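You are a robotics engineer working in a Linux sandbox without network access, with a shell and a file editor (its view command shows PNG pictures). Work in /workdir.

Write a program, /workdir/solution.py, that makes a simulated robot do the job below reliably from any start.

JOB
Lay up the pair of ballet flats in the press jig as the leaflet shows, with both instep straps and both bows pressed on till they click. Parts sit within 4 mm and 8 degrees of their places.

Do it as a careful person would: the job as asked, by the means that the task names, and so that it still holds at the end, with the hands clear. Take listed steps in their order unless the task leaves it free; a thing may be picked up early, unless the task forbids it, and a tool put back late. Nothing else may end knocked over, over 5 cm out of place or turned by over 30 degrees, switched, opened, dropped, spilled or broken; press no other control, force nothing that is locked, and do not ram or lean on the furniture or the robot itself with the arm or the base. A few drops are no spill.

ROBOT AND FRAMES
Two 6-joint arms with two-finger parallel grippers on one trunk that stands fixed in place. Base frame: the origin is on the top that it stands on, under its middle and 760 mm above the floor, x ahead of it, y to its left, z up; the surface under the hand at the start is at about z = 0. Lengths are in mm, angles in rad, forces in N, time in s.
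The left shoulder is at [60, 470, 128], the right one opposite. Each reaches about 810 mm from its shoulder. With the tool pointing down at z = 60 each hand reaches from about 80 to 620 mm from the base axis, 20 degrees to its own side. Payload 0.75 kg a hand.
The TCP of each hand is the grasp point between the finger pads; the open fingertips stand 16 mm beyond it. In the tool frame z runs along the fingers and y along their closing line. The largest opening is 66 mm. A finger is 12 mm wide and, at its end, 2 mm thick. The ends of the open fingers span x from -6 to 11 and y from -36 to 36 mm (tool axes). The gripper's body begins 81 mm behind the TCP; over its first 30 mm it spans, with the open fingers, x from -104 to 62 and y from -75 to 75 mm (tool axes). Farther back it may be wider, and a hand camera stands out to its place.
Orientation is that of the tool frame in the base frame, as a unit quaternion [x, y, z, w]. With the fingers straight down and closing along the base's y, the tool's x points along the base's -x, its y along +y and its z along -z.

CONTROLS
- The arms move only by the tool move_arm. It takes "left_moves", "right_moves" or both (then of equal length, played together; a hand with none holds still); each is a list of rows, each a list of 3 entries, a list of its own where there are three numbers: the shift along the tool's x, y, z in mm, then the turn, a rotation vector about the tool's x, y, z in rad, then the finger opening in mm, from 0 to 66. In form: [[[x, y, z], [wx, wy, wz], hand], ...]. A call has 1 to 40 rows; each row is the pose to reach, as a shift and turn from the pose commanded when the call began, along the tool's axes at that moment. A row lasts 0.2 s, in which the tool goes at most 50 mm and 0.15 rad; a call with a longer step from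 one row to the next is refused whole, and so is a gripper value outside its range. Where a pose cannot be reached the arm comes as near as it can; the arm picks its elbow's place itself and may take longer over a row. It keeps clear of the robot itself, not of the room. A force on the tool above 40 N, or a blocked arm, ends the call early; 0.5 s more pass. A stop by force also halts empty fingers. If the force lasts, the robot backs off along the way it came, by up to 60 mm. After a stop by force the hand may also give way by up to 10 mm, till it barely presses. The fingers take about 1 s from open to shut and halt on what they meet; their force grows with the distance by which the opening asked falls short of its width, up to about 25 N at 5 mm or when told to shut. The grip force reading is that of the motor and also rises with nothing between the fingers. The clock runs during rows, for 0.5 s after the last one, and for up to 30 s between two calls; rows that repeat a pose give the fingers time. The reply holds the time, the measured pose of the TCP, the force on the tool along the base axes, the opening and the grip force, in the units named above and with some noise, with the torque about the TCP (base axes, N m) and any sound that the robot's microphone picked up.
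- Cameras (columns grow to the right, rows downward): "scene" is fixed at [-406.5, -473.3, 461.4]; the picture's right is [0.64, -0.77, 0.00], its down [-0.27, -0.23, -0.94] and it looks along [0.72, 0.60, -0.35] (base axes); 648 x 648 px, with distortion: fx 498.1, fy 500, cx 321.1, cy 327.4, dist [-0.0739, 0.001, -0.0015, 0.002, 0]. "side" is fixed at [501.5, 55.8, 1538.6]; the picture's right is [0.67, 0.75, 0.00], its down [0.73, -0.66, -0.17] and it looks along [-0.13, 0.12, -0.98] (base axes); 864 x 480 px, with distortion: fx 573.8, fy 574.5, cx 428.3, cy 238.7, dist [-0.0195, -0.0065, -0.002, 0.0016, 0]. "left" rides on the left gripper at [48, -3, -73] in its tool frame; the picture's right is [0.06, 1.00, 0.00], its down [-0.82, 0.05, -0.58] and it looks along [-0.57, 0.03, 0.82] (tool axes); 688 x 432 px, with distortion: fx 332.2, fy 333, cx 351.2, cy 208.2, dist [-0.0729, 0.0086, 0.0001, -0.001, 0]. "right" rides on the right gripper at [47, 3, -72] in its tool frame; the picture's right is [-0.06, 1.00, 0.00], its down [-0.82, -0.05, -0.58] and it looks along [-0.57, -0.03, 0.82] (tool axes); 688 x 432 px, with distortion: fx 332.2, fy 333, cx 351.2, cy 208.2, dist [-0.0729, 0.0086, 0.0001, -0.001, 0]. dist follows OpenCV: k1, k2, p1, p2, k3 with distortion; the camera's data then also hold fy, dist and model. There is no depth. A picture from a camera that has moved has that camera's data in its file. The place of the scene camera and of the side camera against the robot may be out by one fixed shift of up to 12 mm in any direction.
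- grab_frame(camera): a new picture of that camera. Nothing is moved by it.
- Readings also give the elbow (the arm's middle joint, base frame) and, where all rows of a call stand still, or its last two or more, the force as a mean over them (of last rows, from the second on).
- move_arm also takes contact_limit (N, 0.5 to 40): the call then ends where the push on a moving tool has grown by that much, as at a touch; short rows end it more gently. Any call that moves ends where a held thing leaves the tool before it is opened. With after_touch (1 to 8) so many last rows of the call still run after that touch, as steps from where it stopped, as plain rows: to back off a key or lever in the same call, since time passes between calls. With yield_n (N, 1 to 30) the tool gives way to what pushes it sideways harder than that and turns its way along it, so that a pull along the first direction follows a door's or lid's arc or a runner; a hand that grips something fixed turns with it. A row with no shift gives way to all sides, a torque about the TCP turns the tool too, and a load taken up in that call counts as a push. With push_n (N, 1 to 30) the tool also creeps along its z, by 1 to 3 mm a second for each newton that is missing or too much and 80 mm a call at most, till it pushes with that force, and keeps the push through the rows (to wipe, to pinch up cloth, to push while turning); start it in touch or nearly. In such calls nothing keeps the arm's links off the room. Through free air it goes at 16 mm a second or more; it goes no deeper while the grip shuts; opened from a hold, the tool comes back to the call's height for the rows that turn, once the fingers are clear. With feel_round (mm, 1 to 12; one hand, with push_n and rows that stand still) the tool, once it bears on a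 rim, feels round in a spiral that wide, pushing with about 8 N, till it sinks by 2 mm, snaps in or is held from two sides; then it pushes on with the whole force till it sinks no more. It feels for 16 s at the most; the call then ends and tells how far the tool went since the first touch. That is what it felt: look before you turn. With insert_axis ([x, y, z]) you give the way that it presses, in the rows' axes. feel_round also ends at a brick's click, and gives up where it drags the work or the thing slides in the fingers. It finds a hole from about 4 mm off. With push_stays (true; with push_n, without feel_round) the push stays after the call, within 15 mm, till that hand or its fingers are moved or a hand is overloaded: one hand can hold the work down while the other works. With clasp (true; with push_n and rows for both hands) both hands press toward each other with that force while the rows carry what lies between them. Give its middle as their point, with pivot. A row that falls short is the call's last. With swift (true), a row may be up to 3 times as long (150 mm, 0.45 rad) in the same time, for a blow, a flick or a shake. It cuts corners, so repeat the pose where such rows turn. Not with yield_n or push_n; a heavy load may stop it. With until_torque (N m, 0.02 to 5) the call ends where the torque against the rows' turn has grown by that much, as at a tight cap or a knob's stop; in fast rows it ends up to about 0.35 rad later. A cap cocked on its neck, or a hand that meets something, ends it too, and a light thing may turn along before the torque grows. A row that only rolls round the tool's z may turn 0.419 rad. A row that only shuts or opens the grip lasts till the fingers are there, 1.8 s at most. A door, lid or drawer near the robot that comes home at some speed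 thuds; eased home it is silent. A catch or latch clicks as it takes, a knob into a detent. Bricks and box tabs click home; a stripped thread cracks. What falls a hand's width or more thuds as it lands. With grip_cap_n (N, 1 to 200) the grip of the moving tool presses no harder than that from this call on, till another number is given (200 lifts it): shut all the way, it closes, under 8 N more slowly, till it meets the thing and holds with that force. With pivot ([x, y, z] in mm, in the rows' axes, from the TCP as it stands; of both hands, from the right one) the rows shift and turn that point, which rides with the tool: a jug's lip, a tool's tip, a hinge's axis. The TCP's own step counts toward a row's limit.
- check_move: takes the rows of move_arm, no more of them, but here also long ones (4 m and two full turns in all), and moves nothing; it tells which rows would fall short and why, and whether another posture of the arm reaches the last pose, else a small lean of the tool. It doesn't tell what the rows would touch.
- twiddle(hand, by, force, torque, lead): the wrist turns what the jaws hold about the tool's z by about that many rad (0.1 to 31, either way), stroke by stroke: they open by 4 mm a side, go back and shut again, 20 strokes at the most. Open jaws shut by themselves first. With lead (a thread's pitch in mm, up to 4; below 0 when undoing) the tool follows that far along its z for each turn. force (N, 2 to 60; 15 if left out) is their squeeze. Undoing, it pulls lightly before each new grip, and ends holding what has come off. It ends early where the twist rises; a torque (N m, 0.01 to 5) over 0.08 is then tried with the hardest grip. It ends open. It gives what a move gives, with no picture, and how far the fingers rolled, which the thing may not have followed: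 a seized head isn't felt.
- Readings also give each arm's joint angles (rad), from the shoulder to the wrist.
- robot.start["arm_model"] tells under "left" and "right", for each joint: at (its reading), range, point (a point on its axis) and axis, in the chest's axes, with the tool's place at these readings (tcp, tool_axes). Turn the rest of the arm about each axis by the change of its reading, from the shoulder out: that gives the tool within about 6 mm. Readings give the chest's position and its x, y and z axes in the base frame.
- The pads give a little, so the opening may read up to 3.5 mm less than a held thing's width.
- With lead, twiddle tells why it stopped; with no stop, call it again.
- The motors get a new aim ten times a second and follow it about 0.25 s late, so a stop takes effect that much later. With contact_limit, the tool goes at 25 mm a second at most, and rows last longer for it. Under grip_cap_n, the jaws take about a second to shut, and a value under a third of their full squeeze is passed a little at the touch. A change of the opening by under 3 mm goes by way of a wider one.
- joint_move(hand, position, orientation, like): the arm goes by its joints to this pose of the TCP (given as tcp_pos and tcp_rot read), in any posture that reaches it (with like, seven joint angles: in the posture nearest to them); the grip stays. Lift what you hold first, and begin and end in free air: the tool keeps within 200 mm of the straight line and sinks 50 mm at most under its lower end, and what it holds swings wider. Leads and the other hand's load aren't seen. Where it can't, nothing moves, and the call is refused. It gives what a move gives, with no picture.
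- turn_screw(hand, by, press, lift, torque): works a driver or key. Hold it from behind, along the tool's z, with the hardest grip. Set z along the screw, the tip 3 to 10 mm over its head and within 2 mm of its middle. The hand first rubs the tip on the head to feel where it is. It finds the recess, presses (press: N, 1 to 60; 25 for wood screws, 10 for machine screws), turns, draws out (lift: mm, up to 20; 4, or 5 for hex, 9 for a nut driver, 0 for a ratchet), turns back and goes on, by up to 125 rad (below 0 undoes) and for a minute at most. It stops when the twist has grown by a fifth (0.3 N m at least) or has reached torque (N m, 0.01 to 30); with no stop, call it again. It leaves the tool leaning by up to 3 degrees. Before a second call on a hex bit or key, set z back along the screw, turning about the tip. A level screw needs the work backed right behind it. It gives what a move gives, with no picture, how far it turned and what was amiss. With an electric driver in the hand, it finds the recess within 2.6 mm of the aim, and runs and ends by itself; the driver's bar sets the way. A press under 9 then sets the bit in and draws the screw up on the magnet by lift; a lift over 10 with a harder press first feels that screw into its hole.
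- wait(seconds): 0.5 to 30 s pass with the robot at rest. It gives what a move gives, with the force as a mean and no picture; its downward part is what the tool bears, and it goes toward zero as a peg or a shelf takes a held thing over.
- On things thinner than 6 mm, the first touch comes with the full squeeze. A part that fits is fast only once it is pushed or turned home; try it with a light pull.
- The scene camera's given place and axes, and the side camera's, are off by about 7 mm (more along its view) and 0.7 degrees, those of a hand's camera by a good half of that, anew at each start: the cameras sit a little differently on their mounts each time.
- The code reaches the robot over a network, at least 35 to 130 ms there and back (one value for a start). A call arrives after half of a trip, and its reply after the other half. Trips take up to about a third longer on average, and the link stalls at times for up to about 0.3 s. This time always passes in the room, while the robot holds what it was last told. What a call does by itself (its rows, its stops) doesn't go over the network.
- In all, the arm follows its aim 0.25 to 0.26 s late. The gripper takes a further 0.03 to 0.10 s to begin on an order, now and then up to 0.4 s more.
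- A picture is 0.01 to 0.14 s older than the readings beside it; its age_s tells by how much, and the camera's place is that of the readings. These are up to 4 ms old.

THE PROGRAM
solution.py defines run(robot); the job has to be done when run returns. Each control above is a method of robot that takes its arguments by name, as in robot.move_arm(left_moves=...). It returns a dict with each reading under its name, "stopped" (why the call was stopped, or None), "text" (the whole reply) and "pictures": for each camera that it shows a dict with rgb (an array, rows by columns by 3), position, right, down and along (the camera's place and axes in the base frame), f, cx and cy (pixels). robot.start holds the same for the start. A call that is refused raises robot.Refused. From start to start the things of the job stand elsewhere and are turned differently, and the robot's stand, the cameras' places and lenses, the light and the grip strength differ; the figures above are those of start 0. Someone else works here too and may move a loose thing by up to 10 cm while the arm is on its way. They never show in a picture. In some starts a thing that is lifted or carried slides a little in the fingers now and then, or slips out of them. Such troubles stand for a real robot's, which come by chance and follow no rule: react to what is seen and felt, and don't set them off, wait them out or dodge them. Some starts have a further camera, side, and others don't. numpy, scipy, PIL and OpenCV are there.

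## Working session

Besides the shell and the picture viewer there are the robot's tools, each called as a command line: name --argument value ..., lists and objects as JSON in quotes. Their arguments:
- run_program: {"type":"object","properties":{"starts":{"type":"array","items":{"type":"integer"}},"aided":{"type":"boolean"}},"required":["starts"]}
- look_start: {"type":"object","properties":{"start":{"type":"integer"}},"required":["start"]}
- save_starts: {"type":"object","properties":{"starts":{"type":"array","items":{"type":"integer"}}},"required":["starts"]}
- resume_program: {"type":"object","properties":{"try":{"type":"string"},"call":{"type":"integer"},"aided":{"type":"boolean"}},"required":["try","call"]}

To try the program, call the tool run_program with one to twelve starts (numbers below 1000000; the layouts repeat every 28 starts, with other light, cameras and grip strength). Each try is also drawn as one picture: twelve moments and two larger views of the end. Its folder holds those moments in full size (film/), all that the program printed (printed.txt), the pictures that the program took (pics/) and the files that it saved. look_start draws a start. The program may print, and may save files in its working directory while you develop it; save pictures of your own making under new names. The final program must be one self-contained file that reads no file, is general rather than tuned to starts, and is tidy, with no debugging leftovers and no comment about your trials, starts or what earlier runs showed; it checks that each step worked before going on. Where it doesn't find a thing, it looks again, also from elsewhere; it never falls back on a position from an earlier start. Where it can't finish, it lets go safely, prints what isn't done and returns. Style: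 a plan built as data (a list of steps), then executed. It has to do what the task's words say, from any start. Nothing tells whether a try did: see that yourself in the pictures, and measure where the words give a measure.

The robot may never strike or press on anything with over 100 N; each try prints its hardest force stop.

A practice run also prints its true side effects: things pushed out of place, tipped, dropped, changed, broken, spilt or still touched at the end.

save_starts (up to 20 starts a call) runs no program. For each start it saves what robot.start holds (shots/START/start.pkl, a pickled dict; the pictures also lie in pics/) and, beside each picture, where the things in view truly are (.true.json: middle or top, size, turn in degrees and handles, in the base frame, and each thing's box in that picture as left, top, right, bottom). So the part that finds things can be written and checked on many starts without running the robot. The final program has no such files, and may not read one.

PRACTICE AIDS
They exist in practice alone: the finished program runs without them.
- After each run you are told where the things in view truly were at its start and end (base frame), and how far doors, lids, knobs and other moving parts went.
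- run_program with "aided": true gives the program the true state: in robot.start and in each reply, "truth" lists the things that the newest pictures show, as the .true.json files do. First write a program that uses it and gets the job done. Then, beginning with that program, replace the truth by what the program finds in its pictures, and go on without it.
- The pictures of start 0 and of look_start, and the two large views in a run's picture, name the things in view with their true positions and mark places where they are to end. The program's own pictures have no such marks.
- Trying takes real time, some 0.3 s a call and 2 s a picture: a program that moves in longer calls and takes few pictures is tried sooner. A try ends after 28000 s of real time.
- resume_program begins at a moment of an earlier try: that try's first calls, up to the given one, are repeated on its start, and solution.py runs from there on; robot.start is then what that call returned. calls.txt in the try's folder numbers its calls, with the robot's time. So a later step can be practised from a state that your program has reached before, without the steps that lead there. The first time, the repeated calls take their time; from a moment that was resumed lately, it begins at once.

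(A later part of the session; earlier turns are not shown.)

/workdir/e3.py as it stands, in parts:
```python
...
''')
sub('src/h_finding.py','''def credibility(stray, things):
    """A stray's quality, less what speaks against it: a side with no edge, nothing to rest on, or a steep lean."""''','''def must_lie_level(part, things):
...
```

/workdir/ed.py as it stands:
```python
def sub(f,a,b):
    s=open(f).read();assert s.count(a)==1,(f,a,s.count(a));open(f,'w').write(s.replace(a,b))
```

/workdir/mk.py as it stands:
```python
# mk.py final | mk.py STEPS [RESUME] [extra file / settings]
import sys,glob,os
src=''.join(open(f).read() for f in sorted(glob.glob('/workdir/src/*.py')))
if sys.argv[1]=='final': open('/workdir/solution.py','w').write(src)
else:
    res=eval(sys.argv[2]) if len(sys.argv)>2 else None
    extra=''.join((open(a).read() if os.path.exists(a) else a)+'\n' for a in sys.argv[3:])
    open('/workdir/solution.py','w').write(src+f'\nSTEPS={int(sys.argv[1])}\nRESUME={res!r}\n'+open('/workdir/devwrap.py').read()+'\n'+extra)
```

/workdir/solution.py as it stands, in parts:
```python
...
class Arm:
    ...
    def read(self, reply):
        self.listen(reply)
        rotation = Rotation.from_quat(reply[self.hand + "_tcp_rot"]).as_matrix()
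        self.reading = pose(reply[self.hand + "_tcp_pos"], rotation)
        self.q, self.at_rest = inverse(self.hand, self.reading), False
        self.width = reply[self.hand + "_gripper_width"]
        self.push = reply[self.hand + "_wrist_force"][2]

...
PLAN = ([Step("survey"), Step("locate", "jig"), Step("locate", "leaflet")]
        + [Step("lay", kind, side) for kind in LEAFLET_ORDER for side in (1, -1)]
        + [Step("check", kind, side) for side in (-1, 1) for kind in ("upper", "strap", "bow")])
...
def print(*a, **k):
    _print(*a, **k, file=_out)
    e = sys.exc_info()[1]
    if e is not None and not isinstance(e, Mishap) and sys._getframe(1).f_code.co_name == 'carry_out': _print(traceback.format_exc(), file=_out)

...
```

```bash
cd /workdir && cp -r src old/src15 && cat src/a_geom.py src/b_colours.py src/d_kinematics.py src/j_arm.py
```

```text
import collections
import contextlib
import functools
import itertools
import re

import cv2
import numpy as np
from scipy.interpolate import CubicSpline
from scipy.ndimage import gaussian_filter, gaussian_filter1d, maximum_filter1d
from scipy.spatial import Delaunay
from scipy.spatial.transform import Rotation


# ---------------------------------------------------------------- poses (4 x 4, mm)

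def pose(position=(0, 0, 0), rotation=None):
    T = np.eye(4)
    T[:3, 3] = position
    if rotation is not None:
        T[:3, :3] = rotation
    return T


def rot_y(a):
    c, s = np.cos(a), np.sin(a)
    return np.array([[c, 0, s], [0, 1, 0], [-s, 0, c]])


def rot_z(a):
    c, s = np.cos(a), np.sin(a)
    return np.array([[c, -s, 0], [s, c, 0], [0, 0, 1]])


def flat(x, y, z=0.0, yaw=0.0):
    return pose((x, y, z), rot_z(yaw))


def inv(T):
    return pose(-T[:3, :3].T @ T[:3, 3], T[:3, :3].T)


def carry(T, points):
    return np.asarray(points, float) @ T[:3, :3].T + T[:3, 3]


def step_pose(step):
    """The pose that a shift and a rotation vector stand for."""
    return pose(step[:3], cv2.Rodrigues(np.array(step[3:6], float))[0])


def pose_step(T):
    return np.r_[T[:3, 3], Rotation.from_matrix(T[:3, :3]).as_rotvec()]


def skew(v):
    return np.array([[0, -v[2], v[1]], [v[2], 0, -v[0]], [-v[1], v[0], 0]])


def adjoint(T):
    """Rewrites a small step in the frame T as a step in T's parent frame."""
    R = T[:3, :3]
    return np.block([[R, skew(T[:3, 3]) @ R], [np.zeros((3, 3)), R]])


def heading(T):
    return np.arctan2(T[1, 0], T[0, 0])


def lean(T):
    return np.arccos(np.clip(T[2, 2], -1, 1))


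def gap(A, B):
    """How far apart two poses lie in plan."""
    return np.linalg.norm(A[:2, 3] - B[:2, 3])


def wrap(a):
    return (a + np.pi) % (2 * np.pi) - np.pi


def unit(v):
    return v / np.maximum(np.linalg.norm(v, axis=-1, keepdims=True), 1e-9)


# ---------------------------------------------------------------- materials

# Red and blue against green with their spread, and the brightness against the bench with its spread; all logarithms.
MATERIALS = {
    "bench": (0.00, 0.00, 0.10, 0.00, 0.40),
    "plate": (-0.01, 0.05, 0.10, -0.20, 0.30),
    "rubber": (-0.06, 0.08, 0.10, -0.60, 0.20),
    "finger": (0.02, 0.04, 0.12, -1.60, 0.40),
    "paper": (0.03, 0.01, 0.10, 0.15, 0.30),
    "print": (0.02, 0.02, 0.14, -0.30, 0.30),
    "heel": (0.38, -0.27, 0.11, -0.90, 0.35),
    "sole": (0.20, -0.31, 0.09, -0.20, 0.40),
    "pocket": (0.21, -0.32, 0.11, -0.55, 0.40),
    "wood": (0.22, -0.30, 0.09, -0.30, 0.40),
    "steel": (-0.03, 0.05, 0.13, -0.50, 0.25),
    "cushion": (-0.45, -0.22, 0.12, -0.25, 0.40),
    "insole": (0.075, -0.10, 0.07, 0.12, 0.30),
    "window": (0.22, -0.29, 0.16, -0.50, 0.40),
    "gel": (-0.73, 0.41, 0.18, -0.30, 0.40),
    "pink": (0.74, 0.20, 0.16, -0.55, 0.55),
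    "lining": (0.21, -0.12, 0.16, -0.80, 0.40),
    "piping": (0.16, 0.03, 0.14, 0.15, 0.30),
    "gold": (0.26, -0.80, 0.22, -0.65, 0.60),
    "ribbon": (0.02, 0.01, 0.08, 0.15, 0.15),
}
MATERIAL_NUMBER = {name: number for number, name in enumerate(MATERIALS)}
MATERIAL_TABLE = np.array(list(MATERIALS.values()))


# ---------------------------------------------------------------- the arms' geometry

HANDS = ("left", "right")
SIDE = {"left": 1, "right": -1}
UPPER_ARM = np.array([59.55, 0.0, 300.0])
FOREARM, WRIST_TO_TCP = 300.0, 199.75
JOINT_LOW = np.array([-3.0, -1.75, 0.42, -2.9, 0.3, -2.98])
JOINT_HIGH = np.array([3.0, 1.17, 3.0, 2.9, 2.17, 2.98])
TOOL_DOWN = np.diag([-1.0, 1.0, -1.0])


def shoulder(hand):
    return np.array([60.0, 470.0 * SIDE[hand], 128.0])


def linkage(hand, q):
    """The tool's pose, and a point on each joint's axis with that axis."""
    sign = -SIDE[hand]
    waist = rot_z(sign * q[0])
    upper = waist @ rot_y(q[1])
    fore = upper @ rot_y(q[2])
    rolled = fore @ rot_z(sign * q[3])
    bent = rolled @ rot_y(q[4])
    base = shoulder(hand)
    elbow = base + upper @ UPPER_ARM
    wrist = elbow + fore[:, 2] * FOREARM
    axes = np.array([sign * waist[:, 2], waist[:, 1], waist[:, 1], sign * fore[:, 2], rolled[:, 1], sign * bent[:, 2]])
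    tool = pose(wrist + bent[:, 2] * WRIST_TO_TCP, bent @ rot_z(sign * q[5]))
    return tool, np.array([base, base, elbow, wrist, wrist, wrist]), axes


def forward(hand, q):
    return linkage(hand, q)[0]


def jacobian(hand, q):
    """The tool's step, in its own frame, for a turn of each joint."""
    tool, points, axes = linkage(hand, q)
    R = tool[:3, :3]
    return np.vstack([(np.cross(axes, tool[:3, 3] - points) @ R).T, (axes @ R).T])


def inverse(hand, T):
    """The joint angles, elbow up, for a pose of the tool; None where it lies too far."""
    sign = -SIDE[hand]
    wrist = T[:3, 3] - T[:3, 2] * WRIST_TO_TCP - shoulder(hand)
    bearing, out = np.arctan2(wrist[1], wrist[0]), np.hypot(wrist[0], wrist[1])
    length, crank = np.linalg.norm(UPPER_ARM), np.arctan2(UPPER_ARM[0], UPPER_ARM[2])
    cosine = (wrist @ wrist - length ** 2 - FOREARM ** 2) / (2 * length * FOREARM)
    if abs(cosine) > 1:
        return None
    bend = np.arccos(cosine)
    lift = np.arctan2(out, wrist[2]) - np.arctan2(FOREARM * np.sin(bend), length + FOREARM * cosine) - crank
    M = (rot_z(bearing) @ rot_y(lift + bend + crank)).T @ T[:3, :3]
    return np.array([sign * bearing, lift, bend + crank, sign * np.arctan2(M[1, 2], M[0, 2]),
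                     np.arccos(np.clip(M[2, 2], -1, 1)), sign * np.arctan2(M[2, 1], -M[2, 0])])


def joint_room(q):
    """The least angle by which the joints stay inside their ranges."""
    return -1.0 if q is None else min((q - JOINT_LOW).min(), (JOINT_HIGH - q).min())


# ---------------------------------------------------------------- moving an arm

FINGERTIP = np.array([3.0, 0.0, 15.7])
WIDE_OPEN = 66.0
JOINTS = np.arange(6)
# By how much each joint comes to rest beyond its order when it has turned forwards (first row) or backwards, and by
# how much more the shoulder does so for each mm that the arm reaches out.
JOINT_LAG = np.array([[-1, -4, 1, -3, -6, -2.7], [1.3, -1, 15.6, 3.7, 4, 2.8]]) / 1e3
SHOULDER_LAG = np.outer([20.5, 72], JOINTS == 1) / 1e6
RUN_UP = np.array([0.012, 0.016, 0.018, 0.022, 0.016, 0.024])


class Mishap(Exception):
    """A step did not go as it should, and may be tried again."""


class Refusal(Mishap):
    """The robot has refused a move."""


class NotFound(Mishap):
    """A thing has been sought all over the bench in vain."""


def down(x, y, z, yaw=0.0, tilt=0.0):
    """A pose with the fingers downwards; the camera looks towards the yaw, and the tilt swings the tips that way."""
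    return pose((x, y, z), rot_z(yaw) @ rot_y(-tilt) @ TOOL_DOWN)


def raised(T, by):
    return pose(T[:3, 3] + [0, 0, by], T[:3, :3])


def drawn_back(T, by):
    """A pose of the tool moved up, as steeply as can be while the fingers slide along what lies between them."""
    return pose(T[:3, 3] + by * unit([0, 0, 1] - T[2, 1] * T[:3, 1]), T[:3, :3])


class Arm:
    """One arm. Its joints stick and lag, so exact poses are always approached the same way, from above."""

    def __init__(self, robot, world, hand):
        self.robot, self.world, self.hand = robot, world, hand
        self.load, self.hold, self.held_width = None, None, 0.0
        self.parked, self.at_rest, self.refused = False, False, []
        self.backwards, self.trims = np.zeros(6, int), np.zeros((2, 6))
        self.read(robot.start)
        self.given_mount = inv(self.reading) @ given_pose(robot.start["pictures"][hand])

    def listen(self, reply):
        heard = " ".join(line for line in reply["text"].lower().splitlines() if line.startswith("heard"))
        for word in re.findall(r"snap|click|pop", heard):
            self.world.clicked = word != "pop"
            self.world.popped |= word == "pop"
        return reply

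    def read(self, reply):
        self.listen(reply)
        rotation = Rotation.from_quat(reply[self.hand + "_tcp_rot"]).as_matrix()
        self.reading = pose(reply[self.hand + "_tcp_pos"], rotation)
        self.q, self.at_rest = inverse(self.hand, self.reading), False
        self.width = reply[self.hand + "_gripper_width"]
        self.push = reply[self.hand + "_wrist_force"][2]

    def picture(self):
        """A picture that belongs to the last readings."""
        if not self.at_rest:
            self.wait(0.5)
        return self.listen(self.robot.grab_frame(camera=self.hand))["pictures"][self.hand]

    def wait(self, seconds):
        self.read(self.robot.wait(seconds=seconds))
        self.at_rest = True

    @property
    def tool(self):
        return self.world.tool(self.hand, self.q)

    @property
    def holds_load(self):
        return self.width > self.held_width - 4

    def joints(self, T):
        q = self.world.joints(self.hand, T)
        if joint_room(q) < -0.02:
            raise Mishap(f"a pose is out of the {self.hand} arm's reach")
        return q

    def set_opening(self, opening):
        row = [[0, 0, 0], [0, 0, 0], float(np.clip(opening, 0, WIDE_OPEN))]
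        self.read(self.robot.move_arm(**{self.hand + "_moves": [row]}))

    def order(self, q):
        T = forward(self.hand, q)
        try:
            reply = self.robot.joint_move(hand=self.hand, position=T[:3, 3].tolist(), like=np.insert(q, 2, 0).tolist(),
                                          orientation=Rotation.from_matrix(T[:3, :3]).as_quat().tolist())
        except self.robot.Refused as refusal:
            self.refused.append(q)
            raise Refusal(f"a move was refused ({refusal})") from None
        self.read(reply)
        self.parked, self.refused = False, [other for other in self.refused if np.abs(q - other).max() > 0.08]
        if reply["stopped"]:
            self.refused += [q] * ("force" in reply["stopped"])
            raise Mishap(f"a move was stopped ({reply['stopped']})")

    def lags(self, q):
        reach = np.linalg.norm(forward(self.hand, q)[:2, 3] - shoulder(self.hand)[:2])
        return JOINT_LAG + SHOULDER_LAG * reach + self.trims

    def send(self, goal):
        """Orders the joints so that they come to rest at these readings."""
        self.backwards = np.where(np.abs(goal - self.q) > 0.004, goal < self.q, self.backwards)
        self.order(goal - self.lags(goal)[self.backwards, JOINTS])

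    def swing(self, goal):
        """Sends the joints on a long way; in stages, if that is refused as one move."""
        try:
            self.send(goal)
        except Refusal:
            for q in np.linspace(self.q, goal, 5)[1:]:
                self.send(q)

    def allows(self, q, margin=0.0):
        """Whether a posture is within the joints' ranges and unlike any that has been refused."""
        return joint_room(q) > margin and all(np.abs(q - other).max() > 0.08 for other in self.refused)

    def within_reach(self, T, radius=None):
        """The joint readings for a pose in free air, drawn towards the middle of the arm's range as far as need be."""
        out = T[:2, 3] - shoulder(self.hand)[:2]
        distance = np.linalg.norm(out)
        for r in np.linspace(min(distance, radius or distance), 300, 40):
            q = self.world.joints(self.hand, pose([*(T[:2, 3] + out * (r / distance - 1)), T[2, 3]], T[:3, :3]))
            if q is not None:
                q[5] = np.clip(q[5], JOINT_LOW[5] + 0.01, JOINT_HIGH[5] - 0.01)
                if self.allows(q) and room_for_arm(self.world, self.hand, q, finger_balls(self.width)) > 0:
                    return q
        return None

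    def rooms(self, postures):
        """How far the arm and its load are from everything else in each of these postures."""
        balls = finger_balls(self.width)
        if self.load:
            balls = np.vstack([balls, load_balls(self.load, self.load.pose)])
        things = [thing for thing in self.world.things if not thing.holder]
        return np.array([min(room_for_arm(self.world, self.hand, q, balls) + 10,
                             room_among(things, placed(self.world.tool(self.hand, q), np.vstack([balls, BODY_BALLS]))))
                         for q in postures])

    def with_headroom(self, T):
        """A pose drawn back as far as the wide open fingers need to clear what stands round."""
        things = [thing for thing in self.world.things if not thing.holder]
        return drawn_back(T, clash(things, placed(T, finger_balls(WIDE_OPEN) + [0, 0, 0, 3])))

    def way_is_clear(self, start, end, margin):
        """Whether a move by the joints keeps this far from everything, or at least gains room towards its middle."""
        room = self.rooms(np.linspace(start, end, 2 + int(np.abs(end - start).max() / 0.06)))
        ramp = np.arange(len(room)) * margin / 5 - 3
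        return (room >= np.minimum(margin, np.minimum(room[0] + ramp, room[-1] + ramp[::-1]))).all()

    def ways_to(self, goal):
        """Rows of postures that lead to a goal, ever higher up and nearer to the arm's base."""
        yield [goal]
        ends = [self.world.tool(self.hand, q) for q in (self.q, goal)]
        above = [self.within_reach(raised(T, max(100 - T[2, 3], 0))) for T in ends]
        for height, radius in ((100, None), (130, None), (170, None), (150, 380), (230, 380), (300, 300), (340, 240)):
            first, last = (self.within_reach(raised(T, max(height - T[2, 3], 0)), radius) for T in ends)
            for way in ([last], [first], [first, last], [above[0], first, last, above[1]]):
                if all(q is not None for q in way):
                    yield way + [goal]

    def travel(self, goal):
        """Goes to these joint readings by the lowest way that is clear."""
        for margin in (22.0, 8.0):
            for way in self.ways_to(goal):
                if all(self.way_is_clear(a, b, margin) for a, b in zip([self.q] + way, way)):
                    for q in way:
                        self.swing(q)
                    return
        raise Mishap(f"the {self.hand} arm finds no clear way")

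    def go_near(self, T):
        """Goes to a pose in free air, or as near to it as reach and room allow."""
        for lift in range(0, 150, 10):
            goal = self.within_reach(raised(T, lift))
            if goal is not None and self.rooms([goal])[0] > 9:
                with contextlib.suppress(Refusal):
                    return self.travel(goal)
        raise Mishap(f"a pose is out of the {self.hand} arm's reach")

    def approach(self, T, from_afar=False):
        """Comes down to a pose with a short run-up in every joint, and learns by how much the joints lag there."""
        q = self.joints(T)
        back = np.linalg.solve(jacobian(self.hand, q), np.r_[T[2, :3], 0, 0, 0]) * 20
        back = np.where(back > 0.003, 1, -1) * np.clip(np.abs(back), RUN_UP, 0.15)
        if from_afar:
            self.trims *= 0.5
        (self.travel if from_afar else self.send)(q + back)
        self.send(q)
        self.wait(0.8)
        if self.push > 11:
            self.refused.append(q)
            raise Mishap(f"the {self.hand} hand touches something")
        self.trims[self.backwards, JOINTS] += 0.7 * (self.q - q)
        self.trims = np.clip(self.trims, -0.02, 0.02)

    def lower(self, T):
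        self.send(self.joints(T))

    def rise(self, by):
        """Draws back upwards; first the joints take up their slack, so that all of them set off together."""
        goal = self.within_reach(drawn_back(self.tool, by))
        if goal is None:
            raise Mishap(f"the {self.hand} arm cannot rise")
        forwards, backwards = self.lags(self.q)
        share = 0.5 - np.clip((goal - self.q) / 0.02, -0.42, 0.42)
        self.order(self.q - forwards - share * (backwards - forwards))
        self.send(goal)

    def park(self):
        if not self.parked:
            self.go_near(down(260, 470 * SIDE[self.hand], 300))
            self.parked = True
```

```bash
cd /workdir && python3 mk.py final && python3 - <<'EOF'
import ast,collections,re
s=open('solution.py').read(); t=ast.parse(s)
names=collections.Counter(re.findall(r'[A-Za-z_]\w*',s))
defs=[]
for n in ast.walk(t):
    if isinstance(n,(ast.FunctionDef,ast.ClassDef)): defs.append(n.name)
    elif isinstance(n,ast.Name) and isinstance(n.ctx,ast.Store): defs.append(n.id)
    elif isinstance(n,ast.Attribute) and isinstance(n.ctx,ast.Store): defs.append(n.attr)
    elif isinstance(n,ast.alias): defs.append((n.asname or n.name).split('.')[0])
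print('used once:',sorted({d for d in defs if names[d]<2}))
loads={n.attr for n in ast.walk(t) if isinstance(n,ast.Attribute) and isinstance(n.ctx,ast.Load)}
print('attrs never read:',sorted({n.attr for n in ast.walk(t) if isinstance(n,ast.Attribute) and isinstance(n.ctx,ast.Store)}-loads))
for f in ast.walk(t):
    if isinstance(f,ast.FunctionDef):
        st={n.id for n in ast.walk(f) if isinstance(n,ast.Name) and isinstance(n.ctx,ast.Store)}|{a.arg for a in f.args.args}
        ld={n.id for n in ast.walk(f) if isinstance(n,ast.Name) and isinstance(n.ctx,ast.Load)}
        if st-ld-{'_','self','cls'}: print(f.name,st-ld-{'_','self','cls'})
print(len(s.split('\n')),'lines; longest',max(map(len,s.split('\n'))), 'open(' in s, 'truth' in s, s.count('print('))
EOF
```

```text
used once: []
attrs never read: []
colour_places {'count'}
survey {'step'}
locate {'slack'}
withdraw {'step', 'slack'}
2420 lines; longest 134 True False 2
```

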